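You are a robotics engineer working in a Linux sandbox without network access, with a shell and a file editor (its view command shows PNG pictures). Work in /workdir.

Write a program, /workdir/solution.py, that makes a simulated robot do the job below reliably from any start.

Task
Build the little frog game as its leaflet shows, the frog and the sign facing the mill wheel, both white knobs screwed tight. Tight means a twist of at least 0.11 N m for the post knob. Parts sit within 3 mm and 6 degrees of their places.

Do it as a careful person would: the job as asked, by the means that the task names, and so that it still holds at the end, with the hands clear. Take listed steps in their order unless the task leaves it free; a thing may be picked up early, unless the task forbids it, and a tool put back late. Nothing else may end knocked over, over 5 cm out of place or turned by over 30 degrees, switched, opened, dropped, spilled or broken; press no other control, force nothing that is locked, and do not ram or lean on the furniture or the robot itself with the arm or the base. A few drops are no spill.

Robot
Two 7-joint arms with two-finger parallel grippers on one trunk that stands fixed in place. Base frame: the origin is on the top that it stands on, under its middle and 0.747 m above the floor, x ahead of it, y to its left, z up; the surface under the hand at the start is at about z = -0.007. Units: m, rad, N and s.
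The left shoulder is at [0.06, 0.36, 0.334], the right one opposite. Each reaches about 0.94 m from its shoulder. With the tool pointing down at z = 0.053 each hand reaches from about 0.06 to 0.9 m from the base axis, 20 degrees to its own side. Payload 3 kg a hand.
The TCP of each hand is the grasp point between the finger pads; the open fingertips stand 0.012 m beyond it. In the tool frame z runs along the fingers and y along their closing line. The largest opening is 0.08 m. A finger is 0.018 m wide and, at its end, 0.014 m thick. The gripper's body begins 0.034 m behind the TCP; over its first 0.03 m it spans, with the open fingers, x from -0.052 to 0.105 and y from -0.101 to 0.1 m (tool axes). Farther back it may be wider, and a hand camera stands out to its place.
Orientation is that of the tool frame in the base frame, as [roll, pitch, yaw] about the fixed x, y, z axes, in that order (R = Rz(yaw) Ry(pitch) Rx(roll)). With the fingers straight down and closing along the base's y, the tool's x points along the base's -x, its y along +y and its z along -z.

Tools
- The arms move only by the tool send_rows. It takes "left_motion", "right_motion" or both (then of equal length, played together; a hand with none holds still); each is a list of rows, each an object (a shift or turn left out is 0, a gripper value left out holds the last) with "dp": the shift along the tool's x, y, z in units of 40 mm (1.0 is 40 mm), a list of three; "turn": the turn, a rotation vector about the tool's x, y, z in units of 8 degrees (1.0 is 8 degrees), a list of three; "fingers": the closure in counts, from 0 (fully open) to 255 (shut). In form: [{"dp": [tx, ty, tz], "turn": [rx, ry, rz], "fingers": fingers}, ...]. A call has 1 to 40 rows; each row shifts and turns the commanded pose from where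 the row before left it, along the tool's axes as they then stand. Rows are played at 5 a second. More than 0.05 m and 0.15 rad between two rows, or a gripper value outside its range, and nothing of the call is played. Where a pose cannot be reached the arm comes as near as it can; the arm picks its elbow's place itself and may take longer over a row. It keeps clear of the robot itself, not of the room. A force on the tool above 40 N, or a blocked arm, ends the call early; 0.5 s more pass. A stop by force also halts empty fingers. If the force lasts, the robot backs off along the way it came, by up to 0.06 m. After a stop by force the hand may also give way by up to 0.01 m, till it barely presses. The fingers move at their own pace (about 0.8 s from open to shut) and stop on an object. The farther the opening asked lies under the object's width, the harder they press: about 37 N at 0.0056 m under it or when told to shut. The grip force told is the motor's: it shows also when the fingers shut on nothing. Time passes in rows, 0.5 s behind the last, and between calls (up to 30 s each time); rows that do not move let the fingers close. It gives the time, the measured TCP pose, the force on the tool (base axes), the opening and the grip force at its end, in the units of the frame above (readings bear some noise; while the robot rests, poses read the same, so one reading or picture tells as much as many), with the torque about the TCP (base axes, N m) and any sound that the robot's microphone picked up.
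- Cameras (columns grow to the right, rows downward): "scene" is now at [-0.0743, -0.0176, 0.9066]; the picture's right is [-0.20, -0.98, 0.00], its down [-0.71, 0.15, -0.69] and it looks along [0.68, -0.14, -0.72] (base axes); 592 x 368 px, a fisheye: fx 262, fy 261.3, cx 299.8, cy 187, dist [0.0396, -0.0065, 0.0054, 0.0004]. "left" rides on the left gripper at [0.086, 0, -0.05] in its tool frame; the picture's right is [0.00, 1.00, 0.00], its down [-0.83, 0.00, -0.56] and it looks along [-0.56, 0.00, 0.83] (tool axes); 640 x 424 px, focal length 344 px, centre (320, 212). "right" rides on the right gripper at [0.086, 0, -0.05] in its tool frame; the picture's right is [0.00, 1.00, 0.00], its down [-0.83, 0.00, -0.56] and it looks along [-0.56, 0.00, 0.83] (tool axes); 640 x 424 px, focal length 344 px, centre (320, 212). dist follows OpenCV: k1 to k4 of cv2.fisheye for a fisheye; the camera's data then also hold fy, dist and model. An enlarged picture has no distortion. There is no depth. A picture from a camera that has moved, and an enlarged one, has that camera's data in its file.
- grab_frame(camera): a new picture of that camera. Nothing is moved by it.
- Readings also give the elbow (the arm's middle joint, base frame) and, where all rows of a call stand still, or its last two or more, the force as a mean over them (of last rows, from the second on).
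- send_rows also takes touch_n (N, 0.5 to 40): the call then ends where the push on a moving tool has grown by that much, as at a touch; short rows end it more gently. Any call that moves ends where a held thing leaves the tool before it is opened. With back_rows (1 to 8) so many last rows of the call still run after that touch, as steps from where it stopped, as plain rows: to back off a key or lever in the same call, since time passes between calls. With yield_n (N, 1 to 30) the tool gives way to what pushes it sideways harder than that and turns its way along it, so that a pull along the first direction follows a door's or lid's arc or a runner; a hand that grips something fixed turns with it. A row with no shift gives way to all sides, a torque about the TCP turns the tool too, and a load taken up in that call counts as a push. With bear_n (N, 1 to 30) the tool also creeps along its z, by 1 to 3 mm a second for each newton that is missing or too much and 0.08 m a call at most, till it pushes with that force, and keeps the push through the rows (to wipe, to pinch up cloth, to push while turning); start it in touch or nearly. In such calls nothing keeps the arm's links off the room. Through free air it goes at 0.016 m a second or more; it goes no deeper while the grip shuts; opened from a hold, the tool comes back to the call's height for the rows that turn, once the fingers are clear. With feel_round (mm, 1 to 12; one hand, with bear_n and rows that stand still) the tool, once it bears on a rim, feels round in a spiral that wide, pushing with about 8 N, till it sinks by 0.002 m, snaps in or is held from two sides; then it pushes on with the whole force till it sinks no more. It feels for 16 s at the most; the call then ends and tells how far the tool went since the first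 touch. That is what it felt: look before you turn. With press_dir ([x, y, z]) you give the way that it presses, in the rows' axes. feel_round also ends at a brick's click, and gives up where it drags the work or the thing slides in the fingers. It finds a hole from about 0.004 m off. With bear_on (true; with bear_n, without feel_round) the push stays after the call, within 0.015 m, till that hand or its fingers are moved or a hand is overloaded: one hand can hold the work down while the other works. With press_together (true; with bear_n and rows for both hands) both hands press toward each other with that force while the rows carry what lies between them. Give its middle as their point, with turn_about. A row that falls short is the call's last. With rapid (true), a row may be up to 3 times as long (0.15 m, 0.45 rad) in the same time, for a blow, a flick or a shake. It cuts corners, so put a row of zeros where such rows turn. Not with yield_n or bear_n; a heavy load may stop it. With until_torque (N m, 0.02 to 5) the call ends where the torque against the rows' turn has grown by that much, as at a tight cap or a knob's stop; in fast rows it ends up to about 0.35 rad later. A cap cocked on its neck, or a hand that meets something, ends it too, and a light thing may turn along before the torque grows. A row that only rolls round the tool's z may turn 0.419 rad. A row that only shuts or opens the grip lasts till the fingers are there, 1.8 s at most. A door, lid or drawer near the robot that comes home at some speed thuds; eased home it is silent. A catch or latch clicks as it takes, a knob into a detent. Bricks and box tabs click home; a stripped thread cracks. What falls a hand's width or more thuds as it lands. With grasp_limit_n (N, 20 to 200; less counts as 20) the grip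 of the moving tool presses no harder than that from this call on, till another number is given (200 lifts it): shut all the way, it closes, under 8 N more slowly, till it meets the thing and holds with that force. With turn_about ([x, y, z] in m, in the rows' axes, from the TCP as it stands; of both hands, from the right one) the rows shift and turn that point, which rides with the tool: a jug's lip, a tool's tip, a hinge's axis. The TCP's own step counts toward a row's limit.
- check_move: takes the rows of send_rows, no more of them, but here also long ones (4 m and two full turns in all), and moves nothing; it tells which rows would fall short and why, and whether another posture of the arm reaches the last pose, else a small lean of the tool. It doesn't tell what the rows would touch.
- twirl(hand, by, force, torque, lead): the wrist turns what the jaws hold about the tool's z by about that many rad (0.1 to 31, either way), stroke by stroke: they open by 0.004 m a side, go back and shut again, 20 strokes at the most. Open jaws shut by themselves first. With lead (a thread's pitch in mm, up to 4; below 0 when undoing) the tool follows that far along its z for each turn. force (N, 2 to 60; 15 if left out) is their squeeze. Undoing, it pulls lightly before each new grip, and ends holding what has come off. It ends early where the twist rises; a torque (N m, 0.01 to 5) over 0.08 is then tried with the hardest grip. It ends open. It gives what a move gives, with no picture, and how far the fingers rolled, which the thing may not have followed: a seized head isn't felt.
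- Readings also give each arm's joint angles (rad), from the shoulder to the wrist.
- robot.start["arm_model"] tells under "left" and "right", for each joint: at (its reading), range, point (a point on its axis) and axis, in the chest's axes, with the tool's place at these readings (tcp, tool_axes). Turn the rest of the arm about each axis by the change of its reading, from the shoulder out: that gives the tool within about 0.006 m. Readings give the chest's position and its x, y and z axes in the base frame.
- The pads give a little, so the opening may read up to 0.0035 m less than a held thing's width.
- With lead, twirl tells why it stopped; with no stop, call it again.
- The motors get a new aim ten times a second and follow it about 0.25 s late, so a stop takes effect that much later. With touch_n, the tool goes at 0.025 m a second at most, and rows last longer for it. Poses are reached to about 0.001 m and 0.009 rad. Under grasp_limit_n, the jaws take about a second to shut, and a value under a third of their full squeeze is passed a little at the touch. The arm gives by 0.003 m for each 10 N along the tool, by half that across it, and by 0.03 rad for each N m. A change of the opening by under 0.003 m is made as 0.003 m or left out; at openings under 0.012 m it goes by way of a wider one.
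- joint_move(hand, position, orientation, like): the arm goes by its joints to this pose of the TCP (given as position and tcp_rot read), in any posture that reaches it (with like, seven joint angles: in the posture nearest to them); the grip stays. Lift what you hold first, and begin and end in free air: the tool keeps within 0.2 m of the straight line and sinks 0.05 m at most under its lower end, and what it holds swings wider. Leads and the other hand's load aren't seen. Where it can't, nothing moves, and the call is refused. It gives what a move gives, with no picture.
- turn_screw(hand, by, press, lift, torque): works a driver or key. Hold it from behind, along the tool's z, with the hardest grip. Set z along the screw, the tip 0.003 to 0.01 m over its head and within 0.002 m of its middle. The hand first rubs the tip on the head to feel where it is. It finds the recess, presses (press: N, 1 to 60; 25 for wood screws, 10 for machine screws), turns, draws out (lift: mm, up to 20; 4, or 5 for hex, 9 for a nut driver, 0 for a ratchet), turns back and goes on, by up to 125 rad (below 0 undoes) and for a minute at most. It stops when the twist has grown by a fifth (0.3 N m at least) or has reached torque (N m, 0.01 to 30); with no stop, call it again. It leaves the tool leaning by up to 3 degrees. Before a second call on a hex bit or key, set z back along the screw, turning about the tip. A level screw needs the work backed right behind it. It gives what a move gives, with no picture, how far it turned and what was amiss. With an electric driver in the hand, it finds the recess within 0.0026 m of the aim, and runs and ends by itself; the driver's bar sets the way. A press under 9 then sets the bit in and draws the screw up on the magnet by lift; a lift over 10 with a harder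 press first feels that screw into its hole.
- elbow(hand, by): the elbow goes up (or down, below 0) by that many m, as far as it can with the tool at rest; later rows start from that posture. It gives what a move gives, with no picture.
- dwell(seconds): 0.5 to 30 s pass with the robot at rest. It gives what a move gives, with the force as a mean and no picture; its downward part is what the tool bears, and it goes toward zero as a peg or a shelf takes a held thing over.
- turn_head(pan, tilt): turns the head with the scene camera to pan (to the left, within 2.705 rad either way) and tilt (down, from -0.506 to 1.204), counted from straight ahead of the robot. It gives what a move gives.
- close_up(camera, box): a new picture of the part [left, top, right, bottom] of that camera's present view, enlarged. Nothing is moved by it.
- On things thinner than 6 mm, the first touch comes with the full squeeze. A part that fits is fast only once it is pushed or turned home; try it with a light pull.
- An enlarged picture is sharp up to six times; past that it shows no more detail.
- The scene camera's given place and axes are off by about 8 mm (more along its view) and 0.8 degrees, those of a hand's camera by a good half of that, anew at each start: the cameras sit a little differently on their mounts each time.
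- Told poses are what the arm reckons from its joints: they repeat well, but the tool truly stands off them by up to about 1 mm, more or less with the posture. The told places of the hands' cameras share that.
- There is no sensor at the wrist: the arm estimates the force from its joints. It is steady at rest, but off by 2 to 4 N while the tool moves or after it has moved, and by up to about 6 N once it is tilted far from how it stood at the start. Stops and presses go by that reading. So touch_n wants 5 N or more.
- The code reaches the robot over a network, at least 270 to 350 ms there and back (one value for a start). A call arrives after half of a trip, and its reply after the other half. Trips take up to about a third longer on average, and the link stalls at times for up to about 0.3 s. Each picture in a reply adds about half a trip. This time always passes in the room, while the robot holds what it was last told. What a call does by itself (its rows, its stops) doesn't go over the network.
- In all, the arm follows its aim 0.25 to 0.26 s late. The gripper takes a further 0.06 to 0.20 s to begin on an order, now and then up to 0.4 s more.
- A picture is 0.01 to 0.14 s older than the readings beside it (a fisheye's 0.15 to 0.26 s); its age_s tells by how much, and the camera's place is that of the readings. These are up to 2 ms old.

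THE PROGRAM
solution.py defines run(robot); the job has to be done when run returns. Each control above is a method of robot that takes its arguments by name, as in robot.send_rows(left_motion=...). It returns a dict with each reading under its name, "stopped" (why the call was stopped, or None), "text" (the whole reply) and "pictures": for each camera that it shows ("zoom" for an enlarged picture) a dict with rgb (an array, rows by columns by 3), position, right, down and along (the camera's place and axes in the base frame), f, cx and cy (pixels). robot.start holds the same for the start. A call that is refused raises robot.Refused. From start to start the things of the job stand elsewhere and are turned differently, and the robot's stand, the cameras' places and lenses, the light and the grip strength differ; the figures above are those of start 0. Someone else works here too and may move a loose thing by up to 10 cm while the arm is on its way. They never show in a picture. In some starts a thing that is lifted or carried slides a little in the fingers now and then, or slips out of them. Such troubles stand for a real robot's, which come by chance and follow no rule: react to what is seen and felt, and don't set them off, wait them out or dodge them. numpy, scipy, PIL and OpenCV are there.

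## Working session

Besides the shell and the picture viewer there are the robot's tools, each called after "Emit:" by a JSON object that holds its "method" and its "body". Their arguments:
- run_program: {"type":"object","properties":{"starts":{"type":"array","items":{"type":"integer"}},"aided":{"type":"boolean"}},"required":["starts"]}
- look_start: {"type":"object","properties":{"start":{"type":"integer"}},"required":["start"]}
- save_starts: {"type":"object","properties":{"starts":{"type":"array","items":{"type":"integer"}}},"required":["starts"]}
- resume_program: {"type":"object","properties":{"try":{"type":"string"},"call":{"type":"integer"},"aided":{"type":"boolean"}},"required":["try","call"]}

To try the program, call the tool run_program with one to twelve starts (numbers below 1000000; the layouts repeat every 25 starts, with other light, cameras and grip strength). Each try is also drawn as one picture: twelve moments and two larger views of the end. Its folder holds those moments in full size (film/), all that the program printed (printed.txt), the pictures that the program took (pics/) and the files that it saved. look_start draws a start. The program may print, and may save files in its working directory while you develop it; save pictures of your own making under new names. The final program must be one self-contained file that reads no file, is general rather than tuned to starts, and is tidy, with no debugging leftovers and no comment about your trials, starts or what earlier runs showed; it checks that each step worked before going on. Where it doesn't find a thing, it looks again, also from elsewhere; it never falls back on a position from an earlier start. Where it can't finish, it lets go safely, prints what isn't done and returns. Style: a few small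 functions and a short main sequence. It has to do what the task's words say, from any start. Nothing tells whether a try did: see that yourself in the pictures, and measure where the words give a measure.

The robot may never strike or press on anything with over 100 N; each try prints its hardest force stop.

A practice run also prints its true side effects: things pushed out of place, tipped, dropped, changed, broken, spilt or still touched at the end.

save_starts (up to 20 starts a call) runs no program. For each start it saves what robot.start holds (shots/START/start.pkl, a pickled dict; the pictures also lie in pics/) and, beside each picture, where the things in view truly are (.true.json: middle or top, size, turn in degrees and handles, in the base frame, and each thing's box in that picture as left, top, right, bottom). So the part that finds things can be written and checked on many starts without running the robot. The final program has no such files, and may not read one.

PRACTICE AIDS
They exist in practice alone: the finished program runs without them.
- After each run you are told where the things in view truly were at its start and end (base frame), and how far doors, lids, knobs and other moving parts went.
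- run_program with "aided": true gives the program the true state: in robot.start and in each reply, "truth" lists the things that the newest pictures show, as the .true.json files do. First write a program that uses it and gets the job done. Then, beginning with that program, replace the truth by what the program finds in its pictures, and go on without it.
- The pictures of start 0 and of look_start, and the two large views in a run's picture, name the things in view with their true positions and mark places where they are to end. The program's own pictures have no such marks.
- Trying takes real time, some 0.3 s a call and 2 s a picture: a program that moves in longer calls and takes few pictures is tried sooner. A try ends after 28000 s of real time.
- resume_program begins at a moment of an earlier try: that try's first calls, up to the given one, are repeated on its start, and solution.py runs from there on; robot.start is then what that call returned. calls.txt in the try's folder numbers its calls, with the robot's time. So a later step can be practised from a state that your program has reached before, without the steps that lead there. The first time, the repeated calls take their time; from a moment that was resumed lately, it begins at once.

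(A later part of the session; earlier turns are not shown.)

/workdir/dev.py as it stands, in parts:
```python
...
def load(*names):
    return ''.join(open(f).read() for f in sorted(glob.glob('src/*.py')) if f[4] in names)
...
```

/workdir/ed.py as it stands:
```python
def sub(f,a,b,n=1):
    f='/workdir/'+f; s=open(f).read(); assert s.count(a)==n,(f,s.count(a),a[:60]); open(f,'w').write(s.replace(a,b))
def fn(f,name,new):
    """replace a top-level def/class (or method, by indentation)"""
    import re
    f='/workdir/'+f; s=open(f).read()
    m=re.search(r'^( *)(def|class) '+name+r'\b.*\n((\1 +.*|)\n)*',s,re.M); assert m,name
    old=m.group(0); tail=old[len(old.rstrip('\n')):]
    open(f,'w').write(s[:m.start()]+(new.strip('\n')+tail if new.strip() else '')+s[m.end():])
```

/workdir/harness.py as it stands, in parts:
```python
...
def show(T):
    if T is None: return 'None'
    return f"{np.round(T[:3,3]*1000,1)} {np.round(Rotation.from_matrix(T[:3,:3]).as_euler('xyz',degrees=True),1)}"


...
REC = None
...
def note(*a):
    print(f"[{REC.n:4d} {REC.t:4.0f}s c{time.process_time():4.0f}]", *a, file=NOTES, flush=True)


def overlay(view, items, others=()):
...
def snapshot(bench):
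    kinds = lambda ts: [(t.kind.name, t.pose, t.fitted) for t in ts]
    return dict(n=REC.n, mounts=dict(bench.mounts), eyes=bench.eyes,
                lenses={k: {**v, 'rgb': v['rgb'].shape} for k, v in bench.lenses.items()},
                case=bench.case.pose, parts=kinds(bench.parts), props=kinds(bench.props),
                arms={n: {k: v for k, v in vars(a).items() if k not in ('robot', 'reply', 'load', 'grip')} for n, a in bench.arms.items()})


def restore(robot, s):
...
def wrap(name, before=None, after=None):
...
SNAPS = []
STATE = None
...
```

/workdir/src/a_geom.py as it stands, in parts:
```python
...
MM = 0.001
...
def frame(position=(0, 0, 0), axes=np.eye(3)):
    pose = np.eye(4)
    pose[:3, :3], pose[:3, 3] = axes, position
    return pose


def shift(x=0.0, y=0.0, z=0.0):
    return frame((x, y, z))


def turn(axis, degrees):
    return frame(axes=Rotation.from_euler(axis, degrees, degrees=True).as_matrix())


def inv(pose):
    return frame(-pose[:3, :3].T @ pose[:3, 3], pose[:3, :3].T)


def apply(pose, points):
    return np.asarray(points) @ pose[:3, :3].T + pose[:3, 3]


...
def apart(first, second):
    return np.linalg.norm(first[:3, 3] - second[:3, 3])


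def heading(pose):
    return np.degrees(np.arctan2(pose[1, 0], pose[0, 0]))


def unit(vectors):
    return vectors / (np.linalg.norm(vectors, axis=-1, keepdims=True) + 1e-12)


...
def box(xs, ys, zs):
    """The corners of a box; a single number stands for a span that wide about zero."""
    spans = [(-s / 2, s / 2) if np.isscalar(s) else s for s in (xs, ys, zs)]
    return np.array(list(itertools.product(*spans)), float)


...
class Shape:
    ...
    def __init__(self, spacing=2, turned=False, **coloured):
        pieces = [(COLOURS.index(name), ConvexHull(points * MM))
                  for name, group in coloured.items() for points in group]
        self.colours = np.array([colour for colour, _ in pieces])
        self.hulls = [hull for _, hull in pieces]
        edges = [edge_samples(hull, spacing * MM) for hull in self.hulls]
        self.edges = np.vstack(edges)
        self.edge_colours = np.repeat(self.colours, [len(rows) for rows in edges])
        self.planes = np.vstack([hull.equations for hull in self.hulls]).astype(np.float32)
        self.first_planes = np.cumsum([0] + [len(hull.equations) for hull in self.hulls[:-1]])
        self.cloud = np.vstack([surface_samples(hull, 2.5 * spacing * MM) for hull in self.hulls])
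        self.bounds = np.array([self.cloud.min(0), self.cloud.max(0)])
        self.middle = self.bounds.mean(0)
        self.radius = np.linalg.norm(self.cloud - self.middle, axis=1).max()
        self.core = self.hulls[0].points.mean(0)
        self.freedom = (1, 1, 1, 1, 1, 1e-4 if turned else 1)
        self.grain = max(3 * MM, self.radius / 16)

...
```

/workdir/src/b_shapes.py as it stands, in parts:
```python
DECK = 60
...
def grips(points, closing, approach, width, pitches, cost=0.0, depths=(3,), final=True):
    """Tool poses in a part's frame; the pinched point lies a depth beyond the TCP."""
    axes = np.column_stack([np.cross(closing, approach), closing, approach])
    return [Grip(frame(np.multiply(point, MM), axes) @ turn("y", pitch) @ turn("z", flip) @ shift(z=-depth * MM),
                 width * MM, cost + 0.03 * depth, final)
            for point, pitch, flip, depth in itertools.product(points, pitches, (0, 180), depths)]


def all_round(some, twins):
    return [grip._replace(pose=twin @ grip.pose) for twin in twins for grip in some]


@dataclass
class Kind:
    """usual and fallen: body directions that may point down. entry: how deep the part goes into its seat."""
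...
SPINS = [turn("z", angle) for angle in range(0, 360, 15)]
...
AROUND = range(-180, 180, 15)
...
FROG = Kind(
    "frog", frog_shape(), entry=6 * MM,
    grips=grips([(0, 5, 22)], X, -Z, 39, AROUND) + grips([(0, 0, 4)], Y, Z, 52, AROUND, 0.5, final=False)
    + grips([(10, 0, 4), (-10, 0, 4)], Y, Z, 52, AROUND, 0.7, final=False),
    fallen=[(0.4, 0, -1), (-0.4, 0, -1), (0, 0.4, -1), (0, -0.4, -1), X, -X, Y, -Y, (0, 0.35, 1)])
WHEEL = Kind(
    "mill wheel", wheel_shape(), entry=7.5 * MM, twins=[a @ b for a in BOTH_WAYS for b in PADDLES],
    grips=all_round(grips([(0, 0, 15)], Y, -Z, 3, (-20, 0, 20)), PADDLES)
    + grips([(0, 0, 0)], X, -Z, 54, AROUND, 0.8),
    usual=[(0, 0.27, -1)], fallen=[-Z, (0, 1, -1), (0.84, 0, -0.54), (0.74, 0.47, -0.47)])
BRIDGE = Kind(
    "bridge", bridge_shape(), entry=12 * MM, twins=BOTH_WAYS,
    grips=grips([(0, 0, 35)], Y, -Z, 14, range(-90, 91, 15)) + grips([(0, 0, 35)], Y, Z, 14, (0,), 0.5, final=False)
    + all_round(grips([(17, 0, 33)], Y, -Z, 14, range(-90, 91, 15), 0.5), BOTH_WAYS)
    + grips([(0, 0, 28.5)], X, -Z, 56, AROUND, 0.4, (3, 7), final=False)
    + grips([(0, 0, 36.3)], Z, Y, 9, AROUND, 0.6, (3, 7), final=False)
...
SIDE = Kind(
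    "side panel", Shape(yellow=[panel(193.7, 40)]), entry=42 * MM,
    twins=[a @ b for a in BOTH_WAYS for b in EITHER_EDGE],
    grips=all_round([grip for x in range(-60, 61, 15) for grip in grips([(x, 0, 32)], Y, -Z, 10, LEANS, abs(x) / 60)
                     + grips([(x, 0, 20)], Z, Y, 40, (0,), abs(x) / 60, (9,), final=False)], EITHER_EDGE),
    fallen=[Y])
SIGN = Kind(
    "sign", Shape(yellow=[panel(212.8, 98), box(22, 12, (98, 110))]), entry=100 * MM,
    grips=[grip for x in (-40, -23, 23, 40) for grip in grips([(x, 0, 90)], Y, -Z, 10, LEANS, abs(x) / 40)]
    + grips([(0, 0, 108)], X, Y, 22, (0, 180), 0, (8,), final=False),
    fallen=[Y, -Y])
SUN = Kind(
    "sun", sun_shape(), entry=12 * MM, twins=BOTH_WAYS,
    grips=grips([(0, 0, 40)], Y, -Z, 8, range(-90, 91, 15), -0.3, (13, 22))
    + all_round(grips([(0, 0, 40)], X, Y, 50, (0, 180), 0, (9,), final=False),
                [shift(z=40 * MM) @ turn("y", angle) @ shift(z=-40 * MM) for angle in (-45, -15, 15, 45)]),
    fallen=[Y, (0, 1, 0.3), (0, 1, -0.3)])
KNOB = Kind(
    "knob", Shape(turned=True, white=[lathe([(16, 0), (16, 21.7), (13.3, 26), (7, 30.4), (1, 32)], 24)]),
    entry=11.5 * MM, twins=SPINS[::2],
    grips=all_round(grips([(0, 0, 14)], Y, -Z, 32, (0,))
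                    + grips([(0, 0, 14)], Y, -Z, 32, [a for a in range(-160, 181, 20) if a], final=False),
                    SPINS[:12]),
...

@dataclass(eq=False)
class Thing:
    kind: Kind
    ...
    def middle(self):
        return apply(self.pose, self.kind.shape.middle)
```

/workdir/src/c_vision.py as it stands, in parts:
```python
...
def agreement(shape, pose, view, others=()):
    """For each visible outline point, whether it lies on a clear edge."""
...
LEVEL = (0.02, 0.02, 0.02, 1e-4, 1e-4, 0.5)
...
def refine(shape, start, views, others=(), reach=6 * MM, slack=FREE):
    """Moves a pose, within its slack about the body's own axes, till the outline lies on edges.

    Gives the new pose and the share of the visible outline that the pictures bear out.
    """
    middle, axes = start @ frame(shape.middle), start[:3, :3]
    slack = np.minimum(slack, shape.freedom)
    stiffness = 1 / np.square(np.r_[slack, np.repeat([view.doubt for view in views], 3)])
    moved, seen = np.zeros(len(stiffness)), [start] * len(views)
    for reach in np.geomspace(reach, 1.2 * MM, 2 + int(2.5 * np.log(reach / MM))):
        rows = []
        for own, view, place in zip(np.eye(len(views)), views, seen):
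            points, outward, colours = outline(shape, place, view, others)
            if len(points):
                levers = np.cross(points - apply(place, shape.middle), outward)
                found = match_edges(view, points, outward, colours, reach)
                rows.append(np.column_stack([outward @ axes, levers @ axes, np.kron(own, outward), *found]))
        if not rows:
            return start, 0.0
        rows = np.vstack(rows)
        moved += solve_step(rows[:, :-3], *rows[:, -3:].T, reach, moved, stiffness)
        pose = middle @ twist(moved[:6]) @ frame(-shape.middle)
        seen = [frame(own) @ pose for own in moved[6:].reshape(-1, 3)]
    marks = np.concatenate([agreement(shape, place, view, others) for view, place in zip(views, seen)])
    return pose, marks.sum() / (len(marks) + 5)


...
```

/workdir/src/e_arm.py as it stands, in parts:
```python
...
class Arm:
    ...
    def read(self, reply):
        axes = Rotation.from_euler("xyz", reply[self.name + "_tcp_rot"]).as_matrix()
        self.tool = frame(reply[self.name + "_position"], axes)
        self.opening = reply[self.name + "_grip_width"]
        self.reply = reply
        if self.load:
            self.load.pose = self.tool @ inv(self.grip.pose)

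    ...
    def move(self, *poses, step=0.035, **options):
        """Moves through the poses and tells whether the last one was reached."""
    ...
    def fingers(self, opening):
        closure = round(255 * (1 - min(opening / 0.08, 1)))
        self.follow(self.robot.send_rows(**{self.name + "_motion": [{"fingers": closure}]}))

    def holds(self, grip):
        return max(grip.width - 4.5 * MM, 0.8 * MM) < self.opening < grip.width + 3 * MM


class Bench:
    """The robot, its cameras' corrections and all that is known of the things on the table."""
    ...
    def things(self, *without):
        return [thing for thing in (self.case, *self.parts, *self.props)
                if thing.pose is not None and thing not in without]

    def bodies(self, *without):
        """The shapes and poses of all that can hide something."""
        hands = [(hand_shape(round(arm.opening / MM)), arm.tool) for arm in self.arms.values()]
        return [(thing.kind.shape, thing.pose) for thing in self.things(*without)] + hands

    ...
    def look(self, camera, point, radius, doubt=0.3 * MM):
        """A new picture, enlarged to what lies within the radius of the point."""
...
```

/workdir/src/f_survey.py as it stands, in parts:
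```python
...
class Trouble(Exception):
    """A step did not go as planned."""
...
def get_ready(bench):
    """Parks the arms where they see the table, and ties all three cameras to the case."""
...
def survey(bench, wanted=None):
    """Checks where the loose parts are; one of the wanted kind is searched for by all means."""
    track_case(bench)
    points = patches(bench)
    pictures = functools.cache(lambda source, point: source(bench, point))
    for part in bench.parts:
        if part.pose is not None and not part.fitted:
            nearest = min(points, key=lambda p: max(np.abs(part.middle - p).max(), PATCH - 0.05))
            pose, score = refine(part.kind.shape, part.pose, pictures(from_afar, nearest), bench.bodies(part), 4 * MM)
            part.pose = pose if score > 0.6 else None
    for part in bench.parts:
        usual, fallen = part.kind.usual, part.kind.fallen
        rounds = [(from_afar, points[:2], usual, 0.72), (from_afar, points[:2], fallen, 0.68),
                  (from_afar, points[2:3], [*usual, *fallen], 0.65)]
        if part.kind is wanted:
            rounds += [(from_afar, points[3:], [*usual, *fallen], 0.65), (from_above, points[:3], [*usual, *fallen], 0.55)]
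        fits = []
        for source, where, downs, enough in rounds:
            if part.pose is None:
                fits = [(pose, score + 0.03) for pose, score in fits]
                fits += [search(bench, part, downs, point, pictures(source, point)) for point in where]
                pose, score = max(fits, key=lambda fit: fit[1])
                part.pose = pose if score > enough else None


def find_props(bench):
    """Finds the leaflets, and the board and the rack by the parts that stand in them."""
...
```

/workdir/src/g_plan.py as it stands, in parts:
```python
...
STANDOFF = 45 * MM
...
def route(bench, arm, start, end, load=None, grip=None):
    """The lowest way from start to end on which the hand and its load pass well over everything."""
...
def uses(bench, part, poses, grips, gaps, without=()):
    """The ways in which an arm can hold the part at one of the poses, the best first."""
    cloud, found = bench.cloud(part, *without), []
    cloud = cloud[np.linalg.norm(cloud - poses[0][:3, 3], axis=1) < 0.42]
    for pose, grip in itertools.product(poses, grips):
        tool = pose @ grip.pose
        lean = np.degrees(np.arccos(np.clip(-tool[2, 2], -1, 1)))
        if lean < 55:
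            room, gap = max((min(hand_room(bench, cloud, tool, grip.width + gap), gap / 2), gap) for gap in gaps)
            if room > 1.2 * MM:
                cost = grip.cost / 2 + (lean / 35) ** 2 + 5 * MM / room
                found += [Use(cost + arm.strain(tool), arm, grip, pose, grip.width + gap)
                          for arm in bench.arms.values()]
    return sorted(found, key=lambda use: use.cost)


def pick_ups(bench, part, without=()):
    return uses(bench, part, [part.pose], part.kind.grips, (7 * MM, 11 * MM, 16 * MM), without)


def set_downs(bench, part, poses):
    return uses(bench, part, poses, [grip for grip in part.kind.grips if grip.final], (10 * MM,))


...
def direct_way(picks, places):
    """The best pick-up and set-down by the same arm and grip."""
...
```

View /workdir/v/a.png

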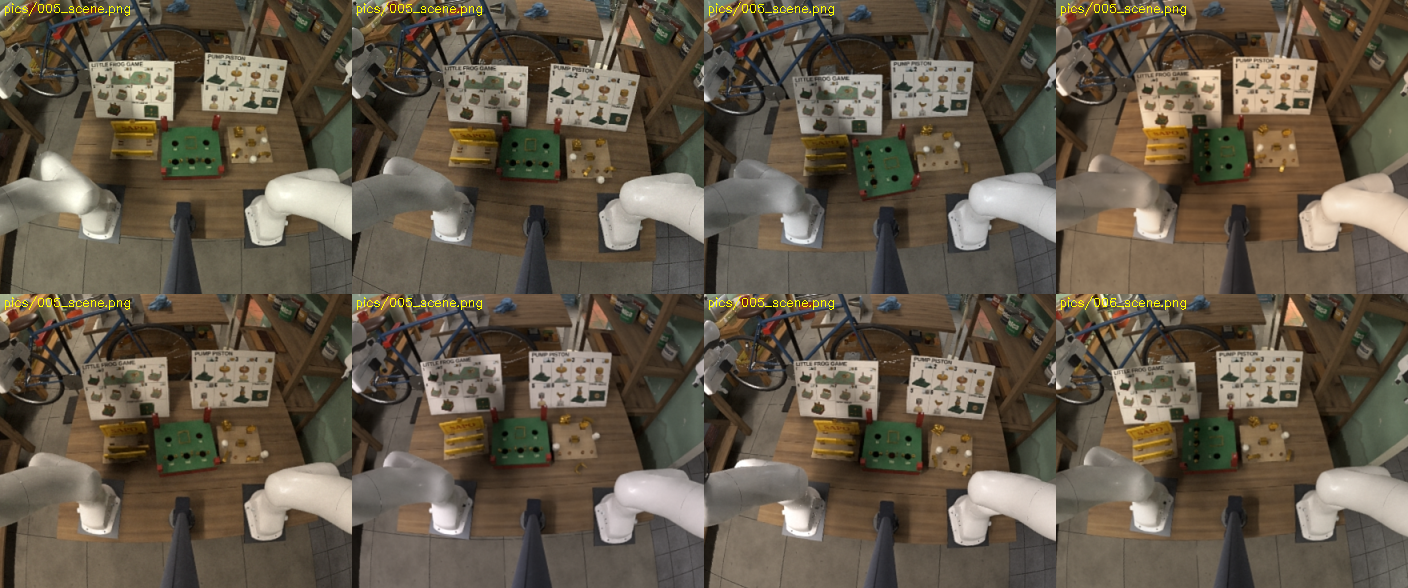

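```bash
cd /workdir && export OMP_NUM_THREADS=1 && python - <<'E'
from ed import *
sub('src/b_shapes.py','''    grips=grips([(0, 5, 22)], X, -Z, 39, AROUND) + grips([(0, 0, 4)], Y, Z, 52, AROUND, 0.5, final=False)
    + grips([(10, 0, 4), (-10, 0, 4)], Y, Z, 52, AROUND, 0.7, final=False),
''','''    grips=grips([(0, 4, 23)], X, -Z, 39, AROUND, 0, (3, 8)) + grips([(0, -2, 24)], Y, -Z, 53, AROUND, 0.4, (3, 8))
    + grips([(0, 0, 4), (10, 0, 4), (-10, 0, 4)], Y, Z, 53, AROUND, 0.7, final=False),
''')
sub('src/b_shapes.py','''    grips=all_round(grips([(0, 0, 14)], Y, -Z, 32, (0,))
''','''    grips=all_round(grips([(0, 0, 18)], Y, -Z, 32, (0,), 0, (4,))
''')
sub('src/f_survey.py','''            part.pose = pose if score > 0.6 else None
''','''            if score < 0.55 or misfit(part.kind, pose, part.pose) > 4 * MM:
                part.pose = None
''')
sub('src/b_shapes.py','''@dataclass(eq=False)
class Thing:''','''def misfit(kind, pose, goal):
    """How far the corners of a thing are from where they would be at the goal."""
    corners = box(*kind.shape.bounds.T) * ((0, 0, 1) if kind.shape.turned else 1)
    return min(np.linalg.norm(apply(pose, corners) - apply(goal @ twin, corners), axis=1).max() for twin in kind.twins)


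@dataclass(eq=False)
class Thing:''')
sub('src/a_geom.py','''        self.freedom = (1, 1, 1, 1, 1, 1e-4 if turned else 1)
''','''        self.turned = turned
''')
sub('src/c_vision.py','np.minimum(slack, shape.freedom)','np.minimum(slack, (1, 1, 1, 1, 1, 1e-4 if shape.turned else 1))')
sub('src/b_shapes.py','@dataclass\nclass Kind','@dataclass(eq=False)\nclass Kind')
sub('src/a_geom.py','''def unit(vectors):''','''def slant(pose):
    """The angle between a pose's z axis and straight up."""
    return np.degrees(np.arccos(np.clip(pose[2, 2], -1, 1)))


def unit(vectors):''')
sub('src/g_plan.py','np.degrees(np.arccos(np.clip(-tool[2, 2], -1, 1)))','180 - slant(tool)')
E
cat >> src/g_plan.py <<'E'


def free_spot(bench, part):
    """A place on the table, not far from the part, with room all round for a hand."""
    cloud = bench.cloud(part)[::10]
    spots = np.mgrid[0.16:0.56:0.02, -0.44:0.49:0.02].reshape(2, -1).T
    for arm in bench.arms.values():
        spots = spots[np.linalg.norm(spots - arm.shoulder, axis=1) > 0.28]
    heights = np.minimum(cloud[:, 2] - bench.table, 0.08)
    rooms = np.array([(np.linalg.norm(cloud[:, :2] - spot, axis=1) - heights).min() for spot in spots])
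    best = np.argmax(np.minimum(rooms, 0.06) - 0.03 * np.linalg.norm(spots - part.middle[:2], axis=1))
    return shift(*spots[best], bench.table - part.kind.shape.bounds[0, 2])


def way_to_free_spot(bench, part):
    """How to stand the part up at a free spot, where it can be gripped anew."""
    picks = pick_ups(bench, part)[:60]
    handy = {id(pick.grip): pick.grip for pick in picks}.values()
    spot = free_spot(bench, part)
    return direct_way(picks, uses(bench, part, [spot @ spin for spin in SPINS[::2]], handy, (12 * MM,)))


def way_along_slot(bench, sign):
    """How to set the sign aside in its slot, away from the case, to free the panel in front of it."""
    aside = max((sign.pose @ shift(x=x) for x in (0.085, -0.085)), key=lambda pose: apart(pose, bench.case.pose))
    return direct_way(pick_ups(bench, sign), set_downs(bench, sign, [aside]))
E
cat > src/h_work.py <<'E'


# ---------------------------------------------------------------- taking and setting down

def travel(bench, arm, tool):
    if not arm.move(*route(bench, arm, arm.aim, tool, arm.load, arm.grip)):
        raise Trouble(f"the {arm.name} hand was stopped on its way")


def look_closely(bench, arm, part, earlier=()):
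    """Corrects the part's pose by a new picture from the hand and the earlier ones."""
    shape, others = part.kind.shape, bench.bodies(part)
    views = [*earlier, bench.look(arm.name, part.middle, shape.radius + 0.025)]
    pose, _ = refine(shape, part.pose, views, others)
    if slant(pose) < 3:
        pose, _ = refine(shape, frame(pose[:3, 3]) @ turn("z", heading(pose)), views, others, 2 * MM, LEVEL)
    marks = agreement(shape, refine(shape, pose, views[-1:], others, 2 * MM)[0], views[-1], others)
    part.pose = pose if marks.sum() > 0.45 * len(marks) else None
    if part.pose is None:
        raise Trouble(f"the {part.kind.name} is no longer where it was")
    return views


def take(bench, part, pick):
    arm, grip = pick.arm, pick.grip
    views = [bench.look("scene", part.middle, part.kind.shape.radius + 0.03, MM)]
    arm.fingers(max(pick.opening, 14 * MM))
    travel(bench, arm, part.pose @ grip.pose @ shift(z=-0.11))
    views = look_closely(bench, arm, part, views)
    arm.move(part.pose @ grip.pose @ shift(z=-STANDOFF))
    look_closely(bench, arm, part, views)
    tool = part.pose @ grip.pose
    arm.move(tool @ shift(z=5 * MM - STANDOFF), tool, step=4 * MM, touch_n=8)
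    if apart(arm.tool, tool) > 4 * MM:
        raise Trouble(f"the fingers met something on their way to the {part.kind.name}")
    arm.fingers(0)
    if not arm.holds(grip):
        raise Trouble(f"the fingers missed the {part.kind.name}")
    arm.load, arm.grip = part, grip
    arm.move(shift(z=STANDOFF) @ arm.aim, step=8 * MM)
    check_hold(arm)


def check_hold(arm):
    if not arm.holds(arm.grip):
        part, arm.load = arm.load, None
        part.pose = None
        raise Trouble(f"the {part.kind.name} slipped from the fingers")


def let_go(arm):
    arm.load = None
    arm.fingers(max(arm.opening + 10 * MM, 14 * MM))
    arm.move(arm.aim @ shift(z=-0.06), step=12 * MM)


SNUG = (2 * MM, 2 * MM, 2 * MM, 0.004, 0.004, 0.006)


def measure(bench, arm, part, anchor=None):
    """The part's pose from all three cameras, each corrected by how it shows the anchor."""
    shape, views = part.kind.shape, []
    for camera in bench.lenses:
        view = bench.look(camera, part.middle - (0, 0, 0.015), shape.radius + 0.04, (0.1 if camera == arm.name else 0.4) * MM)
        if anchor:
            seen, score = refine(anchor.kind.shape, anchor.pose, [view], bench.bodies(anchor), 3 * MM, SNUG)
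            view.pose = anchor.pose @ inv(seen) @ view.pose if score > 0.3 else view.pose
        views.append(view)
    return refine(shape, part.pose, views, bench.bodies(part), 5 * MM, (5 * MM, 5 * MM, 5 * MM, 0.1, 0.1, 0.1))


def measure_hold(bench, arm, anchor=None):
    """Sees how the part lies in the fingers."""
    check_hold(arm)
    pose, score = measure(bench, arm, arm.load, anchor)
    if score < 0.3:
        raise Trouble(f"the {arm.load.kind.name} cannot be made out in the fingers")
    arm.load.pose, arm.grip = pose, arm.grip._replace(pose=inv(pose) @ arm.tool)


def lower(arm, goal, height, touch_n=7):
    """Brings the load slowly to that height over the goal, or till it touches."""
    return arm.move(shift(z=height) @ goal @ arm.grip.pose, step=2 * MM, touch_n=touch_n)


def set_down(bench, arm, goal):
    travel(bench, arm, shift(z=0.03) @ goal @ arm.grip.pose)
    measure_hold(bench, arm)
    arm.move(shift(z=0.025) @ goal @ arm.grip.pose)
    lower(arm, goal, -1.5 * MM, touch_n=5)
    let_go(arm)


# ---------------------------------------------------------------- fitting

def insert(bench, arm, goal, anchor):
    """Lowers the load into its seat, and looks on the way whether it goes in."""
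    part, entry = arm.load, arm.load.kind.entry
    aside = frame(-0.01 * bench.case.pose[:3, 1] * (part.kind is SIDE))
    travel(bench, arm, aside @ shift(z=entry + 0.015) @ goal @ arm.grip.pose)
    measure_hold(bench, arm, anchor)
    for attempt in range(6):
        arm.move(shift(z=entry + 3 * MM) @ goal @ arm.grip.pose, step=5 * MM)
        measure_hold(bench, arm, anchor)
        arm.move(shift(z=entry + 2 * MM) @ goal @ arm.grip.pose)
        lower(arm, goal, entry - 4.5 * MM)
        measure_hold(bench, arm, anchor)
        if part.kind is KNOB or misfit(part.kind, part.pose, shift(z=entry - 4.5 * MM) @ goal) < 2 * MM:
            break
    else:
        raise Trouble(f"the {part.kind.name} does not go in")
    if part.kind is KNOB:
        screw(bench, arm)
    else:
        lower(arm, goal, -2 * MM, touch_n=12)


def screw(bench, arm):
    knob, arm.load = arm.load, None
    for _ in range(4):
        reply = bench.robot.twirl(hand=arm.name, by=12, force=15, torque=0.2, lead=1.0)
        arm.read(reply)
        arm.aim = arm.tool
        if "tight" in reply["text"] or reply["stopped"]:
            break


def fit(bench, kind, anchor, seat):
    """One go at getting a part of that kind into the seat."""
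    survey(bench, kind)
    goal = anchor.pose @ seat
    loose = [part for part in bench.things() if part.kind is kind and not part.fitted]
    if not loose:
        raise Trouble(f"no {kind.name} is to be seen")
    places = set_downs(bench, loose[0], [goal @ twin for twin in kind.twins])
    ways = [(part, way) for part in loose if (way := direct_way(pick_ups(bench, part), places))]
    if not ways:
        part = bench.parts[0] if kind is SIDE else loose[0]
        way = way_along_slot(bench, part) if kind is SIDE else way_to_free_spot(bench, part)
        if not way:
            raise Trouble(f"the {kind.name} cannot be gripped")
        take(bench, part, way[0])
        set_down(bench, way[1].arm, way[1].pose)
        return False
    part, (pick, place) = min(ways, key=lambda way: way[1][0].cost + way[1][1].cost)
    take(bench, part, pick)
    insert(bench, place.arm, place.pose, anchor)
    let_go(place.arm)
    part.pose = place.pose
    part.pose, score = measure(bench, place.arm, part, anchor)
    part.fitted = score > 0.3 and misfit(kind, part.pose, goal) < 3 * MM
    return part.fitted


def stand_back(bench):
    for arm in bench.arms.values():
        if arm.load:
            arm.move(shift(z=-0.2) @ arm.aim, step=4 * MM, touch_n=6)
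        if apart(arm.aim, arm.park) > 0.01:
            if arm.reply[arm.name + "_gripper_force"] > 5:
                let_go(arm)
            arm.move(*route(bench, arm, arm.aim, arm.park))


def on_deck(x, y, z=0, yaw=0):
    return shift(x * MM, y * MM, (DECK + z) * MM) @ turn("z", yaw)


def run(robot):
    bench = Bench(robot)
E
cat > hk_main.py <<'E'
IMG = []
def _refine_hook(r, shape, start, views, others=(), *a, **k):
    IMG[:] = [(shape, r, views, others)]
wrap('refine', after=_refine_hook)
def _save(tag, items, views, others):
    ims = [overlay(v, items, others) for v in views]
    ims = [cv2.resize(i, None, fx=424 / i.shape[0], fy=424 / i.shape[0], interpolation=cv2.INTER_AREA) for i in ims]
    cv2.imwrite(f'd{REC.n:04d}_{tag}.jpg', np.hstack(ims))
def _measured(r, bench, arm, part, anchor=None):
    shape, _, views, others = IMG[0]
    items = [(part.kind.shape, r[0])] + ([(anchor.kind.shape, anchor.pose)] if anchor else [])
    _save('m', items, views, list(others) + items[:1])
    note('   measure', 'vs goal', show(inv(GOAL[0]) @ r[0]), 'change', show(inv(part.pose) @ r[0]), round(r[1], 2))
GOAL = [np.eye(4)]
wrap('measure', after=_measured)
PRE = [None]
def _looked(r, bench, arm, part, earlier=()):
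    _save('l', [(part.kind.shape, part.pose)], r, bench.bodies(part)); note('   look', show(part.pose), 'change', show(inv(PRE[0]) @ part.pose))
wrap('look_closely', before=lambda b, a, p, e=(): PRE.__setitem__(0, p.pose), after=_looked)
wrap('search', after=lambda r, b, part, downs, point, views: b.props and note('  search', part.kind.name, len(downs), np.round(point, 2), show(r[0]), round(r[1], 2)))
wrap('take', before=lambda b, part, u: note('TAKE', part.kind.name, u.arm.name, 'cost', round(u.cost, 1), 'grip', show(u.grip.pose), 'open', round(u.opening * 1000)),
     after=lambda r, b, part, u: note('   held', u.arm.opening))
def _goal(b, arm, goal, *a):
    GOAL[0] = goal; note('GOAL', show(goal))
wrap('insert', before=_goal); wrap('set_down', before=_goal)
wrap('lower', after=lambda r, arm, goal, height, *a, **k: note('   lower', round(height * 1000, 1), r, 'at', show(inv(goal) @ arm.tool @ inv(arm.grip.pose)), 'F', arm.reply[arm.name + '_ft_force']))
def dev_run(robot):
    if STATE:
        bench = restore(robot, STATE)
    else:
        bench = Bench(robot); get_ready(bench); survey(bench); find_props(bench)
    case, sign = bench.case, bench.parts[0]
    if sign.pose[0, 1] < 0 and not sign.fitted: sign.pose = sign.pose @ turn('z', 180)
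    steps = [(FROG, case, on_deck(0, 35)), (WHEEL, case, on_deck(0, -55, 24.5)), (BRIDGE, case, on_deck(70, -55)), (BRIDGE, case, on_deck(-70, -55)),
             (SIDE, case, on_deck(118, 0, 0, 90)), (SIDE, case, on_deck(-118, 0, 0, 90)), (SIGN, case, on_deck(0, 108)), (SUN, sign, shift(z=0.098)),
             (KNOB, case, on_deck(118, 108, 100)), (KNOB, case, on_deck(-118, 108, 100))]
    for step in steps[sum(p.fitted for p in bench.parts):]:
        for attempt in range(3):
            note('SNAP', len(SNAPS), step[0].name); SNAPS.append(snapshot(bench))
            try:
                done = fit(bench, *step)
            except Trouble as e:
                done = False; note('TROUBLE', e)
            stand_back(bench)
            if done: break
E
python build.py hk_main.py
```

```text
1323 lines
```

Emit:
{"method": "run_program", "body": {"starts": [9,0,5]}}

```text
start 9: the program ran to its end; ended at 1372 s after 581 calls; force stops 0; side effects: none; picture: runs/008_start9/film.png
truly, at the start (base frame, m): frog game case middle [0.342, 0.062, 0.079], turned -84.0 degrees; sign panel middle [0.412, 0.334, 0.057], turned -83.0 degrees; side panel middle [0.293, 0.321, 0.022], turned -83.0 degrees; side panel middle [0.353, 0.327, 0.022], turned -83.0 degrees; brass frog middle [0.463, -0.156, 0.029], turned 22.0 degrees; brass bridge middle [0.304, -0.148, 0.023], turned 177.0 degrees; brass bridge middle [0.296, -0.282, 0.023], turned -94.0 degrees; mill wheel middle [0.363, -0.232, 0.025], turned -94.0 degrees; brass sun middle [0.43, -0.291, 0.035], turned -94.0 degrees; post knob middle [0.369, -0.154, 0.018], turned -94.0 degrees; post knob middle [0.477, -0.29, 0.015], turned -74.0 degrees; pump piston leaflet middle [0.683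, -0.173, 0.126], turned -84.0 degrees; frog game leaflet middle [0.579, 0.423, 0.126], turned -84.0 degrees; figure board middle [0.369, -0.232, 0.012], turned -94.0 degrees
truly, at the end (base frame, m): frog game case middle [0.342, 0.062, 0.079], turned -84.0 degrees; sign panel middle [0.45, 0.075, 0.108], turned -84.0 degrees; side panel middle [0.354, -0.055, 0.073], turned -174.0 degrees; side panel middle [0.33, 0.179, 0.073], turned 6.0 degrees; brass frog middle [0.374, 0.065, 0.08], turned -83.0 degrees; brass bridge middle [0.294, -0.014, 0.074], turned -84.0 degrees; brass bridge middle [0.28, 0.125, 0.074], turned -84.0 degrees; mill wheel middle [0.288, 0.056, 0.076], turned -84.0 degrees; brass sun middle [0.53, -0.021, -0.003], turned -157.0 degrees; post knob middle [0.461, -0.045, 0.17], turned -33.0 degrees; post knob middle [0.437, 0.19, 0.17], turned 18.0 degrees; frog game leaflet middle [0.579, 0.423, 0.126], turned -84.0 degrees

start 0: the program ran to its end; ended at 1294 s after 554 calls; force stops 0; side effects: none; picture: runs/008_start0/film.png
truly, at the start (base frame, m): frog game case middle [0.376, 0.093, 0.078], turned -92.0 degrees; sign panel middle [0.456, 0.361, 0.057], turned -92.0 degrees; side panel middle [0.336, 0.365, 0.022], turned -92.0 degrees; side panel middle [0.396, 0.363, 0.022], turned -92.0 degrees; brass frog middle [0.461, -0.109, 0.028], turned -87.0 degrees; brass bridge middle [0.332, -0.147, 0.022], turned -114.0 degrees; brass bridge middle [0.341, -0.279, 0.009], turned 108.0 degrees; mill wheel middle [0.401, -0.167, 0.024], turned -87.0 degrees; brass sun middle [0.474, -0.219, 0.035], turned -87.0 degrees; post knob middle [0.314, -0.073, 0.018], turned 88.0 degrees; post knob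 middle [0.449, -0.284, 0.013], turned 179.0 degrees; pump piston leaflet middle [0.679, -0.188, 0.125], turned -92.0 degrees; frog game leaflet middle [0.685, 0.401, 0.125], turned -92.0 degrees; figure board middle [0.406, -0.167, 0.012], turned -87.0 degrees; panel rack middle [0.396, 0.363, 0.004], turned -92.0 degrees
truly, at the end (base frame, m): frog game case middle [0.375, 0.092, 0.078], turned -93.0 degrees; sign panel middle [0.484, 0.088, 0.108], turned -93.0 degrees; side panel middle [0.37, -0.025, 0.073], turned -3.0 degrees; side panel middle [0.395, 0.363, 0.022], turned -92.0 degrees; brass frog middle [0.408, 0.091, 0.079], turned -93.0 degrees; brass bridge middle [0.317, 0.025, 0.073], turned -93.0 degrees; brass bridge middle [0.341, -0.279, 0.009], turned 108.0 degrees; mill wheel middle [0.319, 0.095, 0.075], turned -93.0 degrees; brass sun middle [0.484, 0.089, 0.184], turned -93.0 degrees; post knob middle [0.488, 0.205, 0.169], turned 55.0 degrees; post knob middle [0.477, -0.03, 0.169], turned 171.0 degrees

start 5: the program ran to its end; ended at 1010 s after 489 calls; force stops 0; side effects: none; picture: runs/008_start5/film.png
truly, at the start (base frame, m): frog game case middle [0.313, 0.101, 0.077], turned -170.0 degrees; sign panel middle [0.401, 0.375, 0.056], turned -83.0 degrees; side panel middle [0.282, 0.36, 0.021], turned -83.0 degrees; side panel middle [0.341, 0.368, 0.021], turned -83.0 degrees; brass frog middle [0.471, -0.097, 0.027], turned -129.0 degrees; brass bridge middle [0.316, -0.083, 0.021], turned 106.0 degrees; brass bridge middle [0.28, -0.191, 0.017], turned -24.0 degrees; mill wheel middle [0.378, -0.161, 0.023], turned -85.0 degrees; brass sun middle [0.453, -0.21, 0.034], turned -85.0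 degrees; post knob middle [0.371, -0.084, 0.017], turned -85.0 degrees; post knob middle [0.386, -0.239, 0.017], turned -85.0 degrees; frog game leaflet middle [0.56, 0.329, 0.125], turned -87.0 degrees; figure board middle [0.383, -0.161, 0.011], turned -85.0 degrees; panel rack middle [0.341, 0.368, 0.003], turned -83.0 degrees; pump piston leaflet middle [0.686, -0.142, 0.125], turned -85.0 degrees
truly, at the end (base frame, m): frog game case middle [0.315, 0.101, 0.077], turned -170.0 degrees; sign panel middle [0.336, -0.005, 0.107], turned -170.0 degrees; side panel middle [0.199, 0.08, 0.072], turned -80.0 degrees; side panel middle [0.432, 0.121, 0.072], turned 100.0 degrees; brass frog middle [0.321, 0.068, 0.078], turned -169.0 degrees; brass bridge middle [0.236, 0.143, 0.072], turned -170.0 degrees; brass bridge middle [0.287, -0.176, 0.006], turned -14.0 degrees; mill wheel middle [0.305, 0.155, 0.074], turned 10.0 degrees; brass sun middle [0.336, -0.005, 0.183], turned -170.0 degrees; post knob middle [0.45, 0.015, 0.168], turned -174.0 degrees; post knob middle [0.386, -0.239, 0.017], turned -85.0 degrees
```

```bash
cd /workdir; for s in 9 0 5; do echo == $s; grep -E "SNAP|TROUBLE|stop:|REFUSED|TAKE|Trace|Error" runs/008_start$s/notes.txt | cut -c1-150 | sed 's/  */ /g'; done
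```

```text
== 9
[ 34 59s c 45] SNAP 0 frog
[ 40 59s c 48] TAKE frog right cost 0.7 grip [ 0. 4. 26.] [180. 0. -90.] open 55
[ 59 135s c 50] stop: send_rows stopped in row 4 (right hand): the force on the tool changed by as much as was asked; the commanded pose now lie
[ 78 158s c 51] SNAP 1 mill wheel
[ 84 158s c 53] TAKE mill wheel left cost 0.9 grip [ 0. 0. 18.] [180. 0. 0.] open 19
[ 113 208s c 55] SNAP 2 bridge
[ 120 208s c 60] TAKE bridge left cost 0.7 grip [ 0. 0. 38.] [180. 0. 0.] open 30
[ 143 251s c 61] stop: send_rows stopped in row 5 (left hand): the force on the tool changed by as much as was asked; the commanded pose now lies
[ 149 262s c 61] SNAP 3 bridge
[ 155 262s c 63] TAKE bridge left cost 1.0 grip [ 0. 0. 38.] [180. 0. 0.] open 30
[ 184 313s c 65] SNAP 4 side panel
[ 190 313s c 75] TAKE side panel right cost 1.3 grip [ 0. 0. 35.] [180. 0. 0.] open 26
[ 219 378s c 77] SNAP 5 side panel
[ 225 378s c 85] TAKE sign left cost 1.1 grip [23. 0. 93.] [180. 0. 180.] open 26
[ 240 413s c 85] stop: send_rows stopped in row 14 (left hand): the force on the tool changed by as much as was asked; the commanded pose now lie
[ 243 420s c 85] SNAP 6 side panel
[ 249 420s c 92] TAKE side panel left cost 2.5 grip [45. 0. 35.] [180. 0. 180.] open 26
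[ 272 466s c 93] stop: send_rows stopped in row 20 (left hand): the force on the tool changed by as much as was asked; the commanded pose now lie
[ 278 476s c 93] SNAP 7 sign
[ 284 476s c 94] TAKE sign left cost 1.1 grip [-23. 0. 93.] [180. 0. 180.] open 26
[ 314 531s c 96] SNAP 8 sun
[ 318 531s c 96] TAKE sun right cost 0.7 grip [ 0. 0. 53.] [180. 0. 0.] open 24
[ 337 562s c 97] stop: send_rows stopped in row 4 (right hand): the force on the tool changed by as much as was asked; the commanded pose now lie
[ 355 578s c 98] stop: send_rows stopped in row 4 (right hand): the force on the tool changed by as much as was asked; the commanded pose now lie
[ 382 602s c 99] stop: send_rows stopped in row 4 (right hand): the force on the tool changed by as much as was asked; the commanded pose now lie
[ 385 602s c 99] TROUBLE the sun does not go in
[ 386 605s c 99] stop: send_rows stopped in row 2 (right hand): the force on the tool changed by as much as was asked; the commanded pose now lie
[ 389 614s c 99] SNAP 9 sun
[ 397 614s c 110] TAKE sun right cost 0.7 grip [ 0. 0. 53.] [180. 0. 180.] open 24
[ 405 645s c 111] TROUBLE the fingers missed the sun
[ 408 654s c 111] SNAP 10 sun
[ 451 764s c 184] TAKE sun left cost 0.8 grip [ 0. 0. 62.] [180. 0. 180.] open 24
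[ 459 792s c 185] TROUBLE the fingers missed the sun
[ 462 801s c 185] SNAP 11 knob
[ 469 801s c 190] TAKE knob right cost 0.8 grip [ 0. 0. 22.] [180. 0. 0.] open 48
[ 488 838s c 191] stop: send_rows stopped in row 4 (right hand): the force on the tool changed by as much as was asked; the commanded pose now lie
[ 492 862s c 191] stop: twirl the grip shut on nothing heard: thud
[ 498 873s c 192] SNAP 12 knob
[ 507 873s c 209] TAKE knob right cost 0.7 grip [ 0. 0. 22.] [180. 0. 15.] open 48
[ 526 923s c 210] stop: send_rows stopped in row 4 (right hand): the force on the tool changed by as much as was asked; the commanded pose now lie
[ 533 1116s c 211] stop: twirl the twist at the wrist rose to the torque asked for
[ 539 1126s c 211] SNAP 13 knob
[ 549 1126s c 235] TAKE knob right cost 1.2 grip [ 0. 0. 22.] [180. 0. -60.] open 48
[ 568 1186s c 236] stop: send_rows stopped in row 4 (right hand): the force on the tool changed by as much as was asked; the commanded pose now lie
[ 575 1360s c 236] stop: twirl the twist at the wrist rose to the torque asked for
== 0
[ 34 59s c 49] SNAP 0 frog
[ 40 59s c 52] TAKE frog right cost 1.3 grip [ 0. -2. 27.] [180. 0. 0.] open 69
[ 78 158s c 55] SNAP 1 mill wheel
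[ 84 158s c 57] TAKE mill wheel left cost 0.9 grip [ 0. 0. 18.] [180. 0. 0.] open 19
[ 113 208s c 59] SNAP 2 mill wheel
[ 121 208s c 80] TAKE mill wheel right cost 0.9 grip [ 0. 0. 18.] [180. 0. 180.] open 19
[ 150 277s c 81] SNAP 3 mill wheel
[ 158 277s c 102] TAKE mill wheel right cost 0.9 grip [ 0. 0. 18.] [180. 0. 180.] open 19
[ 187 345s c 103] SNAP 4 bridge
[ 195 345s c 126] TAKE bridge left cost 0.7 grip [ 0. 0. 38.] [180. 0. 180.] open 30
[ 224 415s c 127] SNAP 5 bridge
[ 231 415s c 149] TROUBLE the bridge cannot be gripped
[ 231 415s c 149] SNAP 6 bridge
[ 238 415s c 152] TROUBLE the bridge cannot be gripped
[ 238 415s c 152] SNAP 7 bridge
[ 245 415s c 155] TROUBLE the bridge cannot be gripped
[ 245 415s c 155] SNAP 8 side panel
[ 253 415s c 165] TAKE side panel left cost 1.3 grip [ 0. 0. 35.] [180. 0. 180.] open 26
[ 263 490s c 166] stop: send_rows stopped in row 8 (left hand): the held thing left the tool; the commanded pose is now the measured one heard: th
[ 263 490s c 166] TROUBLE the left hand was stopped on its way
[ 265 501s c 166] stop: send_rows stopped in row 7 (left hand): the force on the tool changed by as much as was asked; the commanded pose now lies
[ 268 509s c 166] SNAP 9 side panel
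[ 276 509s c 179] TAKE side panel left cost 1.3 grip [ 0. 0. 35.] [180. 0. 180.] open 26
[ 305 574s c 181] SNAP 10 side panel
[ 313 574s c 188] TAKE sign left cost 1.0 grip [23. 0. 93.] [180. 0. 180.] open 26
[ 328 610s c 188] stop: send_rows stopped in row 14 (left hand): the force on the tool changed by as much as was asked; the commanded pose now lie
[ 331 617s c 188] SNAP 11 side panel
[ 339 617s c 195] TAKE side panel left cost 1.4 grip [60. 0. 35.] [180. 0. 180.] open 26
[ 348 643s c 195] stop: send_rows stopped in row 4 (left hand): the held thing left the tool; the commanded pose is now the measured one
[ 348 643s c 195] TROUBLE the side panel slipped from the fingers
[ 351 651s c 195] SNAP 12 side panel
[ 359 651s c 206] TAKE side panel left cost 1.4 grip [60. 0. 35.] [180. 0. 180.] open 26
[ 368 682s c 206] stop: send_rows stopped in row 6 (left hand): the held thing left the tool; the commanded pose is now the measured one
[ 368 682s c 206] TROUBLE the side panel slipped from the fingers
[ 371 689s c 207] SNAP 13 sign
[ 379 689s c 211] TAKE sign left cost 1.0 grip [23. 0. 93.] [180. 0. 180.] open 26
[ 403 740s c 213] stop: send_rows stopped in row 9 (left hand): the force on the tool changed by as much as was asked; the commanded pose now lies
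[ 409 750s c 213] SNAP 14 sun
[ 417 750s c 214] TAKE sun right cost 0.7 grip [ 0. 0. 53.] [180. 0. 0.] open 24
[ 446 799s c 215] SNAP 15 knob
[ 454 799s c 221] TAKE knob right cost 1.1 grip [ 0. 0. 22.] [-180. 0. 105.] open 48
[ 473 838s c 222] stop: send_rows stopped in row 4 (right hand): the force on the tool changed by as much as was asked; the commanded pose now lie
[ 480 1014s c 222] stop: twirl the twist at the wrist rose to the torque asked for
[ 486 1024s c 223] SNAP 16 knob
[ 494 1024s c 231] TAKE knob right cost 2.8 grip [ 0. 1. 16.8] [180. 20. 90.] open 43
[ 509 1063s c 231] stop: send_rows stopped in row 14 (right hand): the force on the tool changed by as much as was asked; the commanded pose now li
[ 512 1071s c 231] SNAP 17 knob
[ 522 1071s c 233] TAKE knob right cost 0.7 grip [ 0. 0. 22.] [180. 0. 45.] open 48
[ 548 1283s c 235] stop: twirl the twist at the wrist rose to the torque asked for
== 5
[ 34 59s c 57] SNAP 0 frog
[ 40 59s c 60] TAKE frog right cost 0.7 grip [ 0. 4. 26.] [180. 0. 90.] open 55
[ 59 136s c 62] stop: send_rows stopped in row 4 (right hand): the force on the tool changed by as much as was asked; the commanded pose now lie
[ 78 158s c 63] SNAP 1 frog
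[ 86 158s c 74] TAKE frog right cost 0.7 grip [ 0. 4. 26.] [180. 0. 90.] open 55
[ 115 216s c 76] SNAP 2 mill wheel
[ 121 216s c 78] TAKE mill wheel right cost 1.1 grip [ 0. 0. 18.] [180. 0. 180.] open 19
[ 150 265s c 79] SNAP 3 mill wheel
[ 158 265s c 100] TAKE mill wheel right cost 1.0 grip [ 0. 0. 18.] [180. 0. 180.] open 19
[ 187 333s c 102] SNAP 4 bridge
[ 193 333s c 108] TAKE bridge right cost 0.9 grip [ 0. 0. 38.] [180. 0. 0.] open 30
[ 222 386s c 109] SNAP 5 bridge
[ 227 386s c 114] TROUBLE the bridge cannot be gripped
[ 227 386s c 114] SNAP 6 bridge
[ 232 386s c 118] TROUBLE the bridge cannot be gripped
[ 232 386s c 118] SNAP 7 bridge
[ 237 386s c 122] TROUBLE the bridge cannot be gripped
[ 237 386s c 122] SNAP 8 side panel
[ 243 386s c 132] TAKE side panel right cost 2.1 grip [-15. 0. 35.] [180. 0. 0.] open 26
[ 272 470s c 134] SNAP 9 side panel
[ 278 470s c 141] TAKE sign left cost 1.1 grip [23. 0. 93.] [180. 0. 180.] open 26
[ 293 505s c 141] stop: send_rows stopped in row 14 (left hand): the force on the tool changed by as much as was asked; the commanded pose now lie
[ 296 512s c 141] SNAP 10 side panel
[ 302 512s c 148] TAKE side panel left cost 2.9 grip [60. 0. 35.] [180. 0. 0.] open 26
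[ 325 562s c 149] stop: send_rows stopped in row 20 (left hand): the force on the tool changed by as much as was asked; the commanded pose now lie
[ 331 572s c 149] SNAP 11 sign
[ 337 572s c 150] TAKE sign left cost 1.1 grip [-23. 0. 93.] [180. 0. 180.] open 26
[ 367 629s c 152] SNAP 12 sun
[ 371 629s c 152] TAKE sun right cost 0.7 grip [ 0. 0. 53.] [180. 0. 0.] open 24
[ 400 674s c 154] SNAP 13 knob
[ 405 674s c 161] TAKE knob right cost 0.7 grip [ 0. 0. 22.] [180. 0. 45.] open 48
[ 412 697s c 161] stop: send_rows stopped in row 12 (right hand): the arm was blocked (forearm on something outside); the commanded pose is now th
[ 412 697s c 161] TROUBLE the fingers met something on their way to the knob
[ 413 702s c 161] SNAP 14 knob
[ 418 702s c 168] TAKE knob right cost 0.7 grip [ 0. 0. 22.] [180. 0. 45.] open 48
[ 425 725s c 169] stop: send_rows stopped in row 12 (right hand): the arm was blocked (forearm on something outside); the commanded pose is now th
[ 425 725s c 169] TROUBLE the fingers met something on their way to the knob
[ 426 730s c 169] SNAP 15 knob
[ 431 730s c 176] TAKE knob right cost 0.7 grip [ 0. 0. 22.] [180. 0. 45.] open 48
[ 438 753s c 176] stop: send_rows stopped in row 13 (right hand): the arm was blocked (forearm on something outside); the commanded pose is now th
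[ 438 753s c 176] TROUBLE the fingers met something on their way to the knob
[ 439 758s c 176] SNAP 16 knob
[ 444 758s c 183] TAKE knob right cost 0.7 grip [ 0. 0. 22.] [180. 0. 45.] open 48
[ 451 780s c 183] stop: send_rows stopped in row 12 (right hand): the arm was blocked (forearm on something outside); the commanded pose is now th
[ 451 780s c 183] TROUBLE the fingers met something on their way to the knob
[ 452 785s c 183] SNAP 17 knob
[ 457 785s c 190] TAKE knob right cost 0.7 grip [ 0. 0. 22.] [180. 0. 45.] open 48
[ 476 822s c 191] stop: send_rows stopped in row 4 (right hand): the force on the tool changed by as much as was asked; the commanded pose now lie
[ 483 1000s c 191] stop: twirl the twist at the wrist rose to the torque asked for
```

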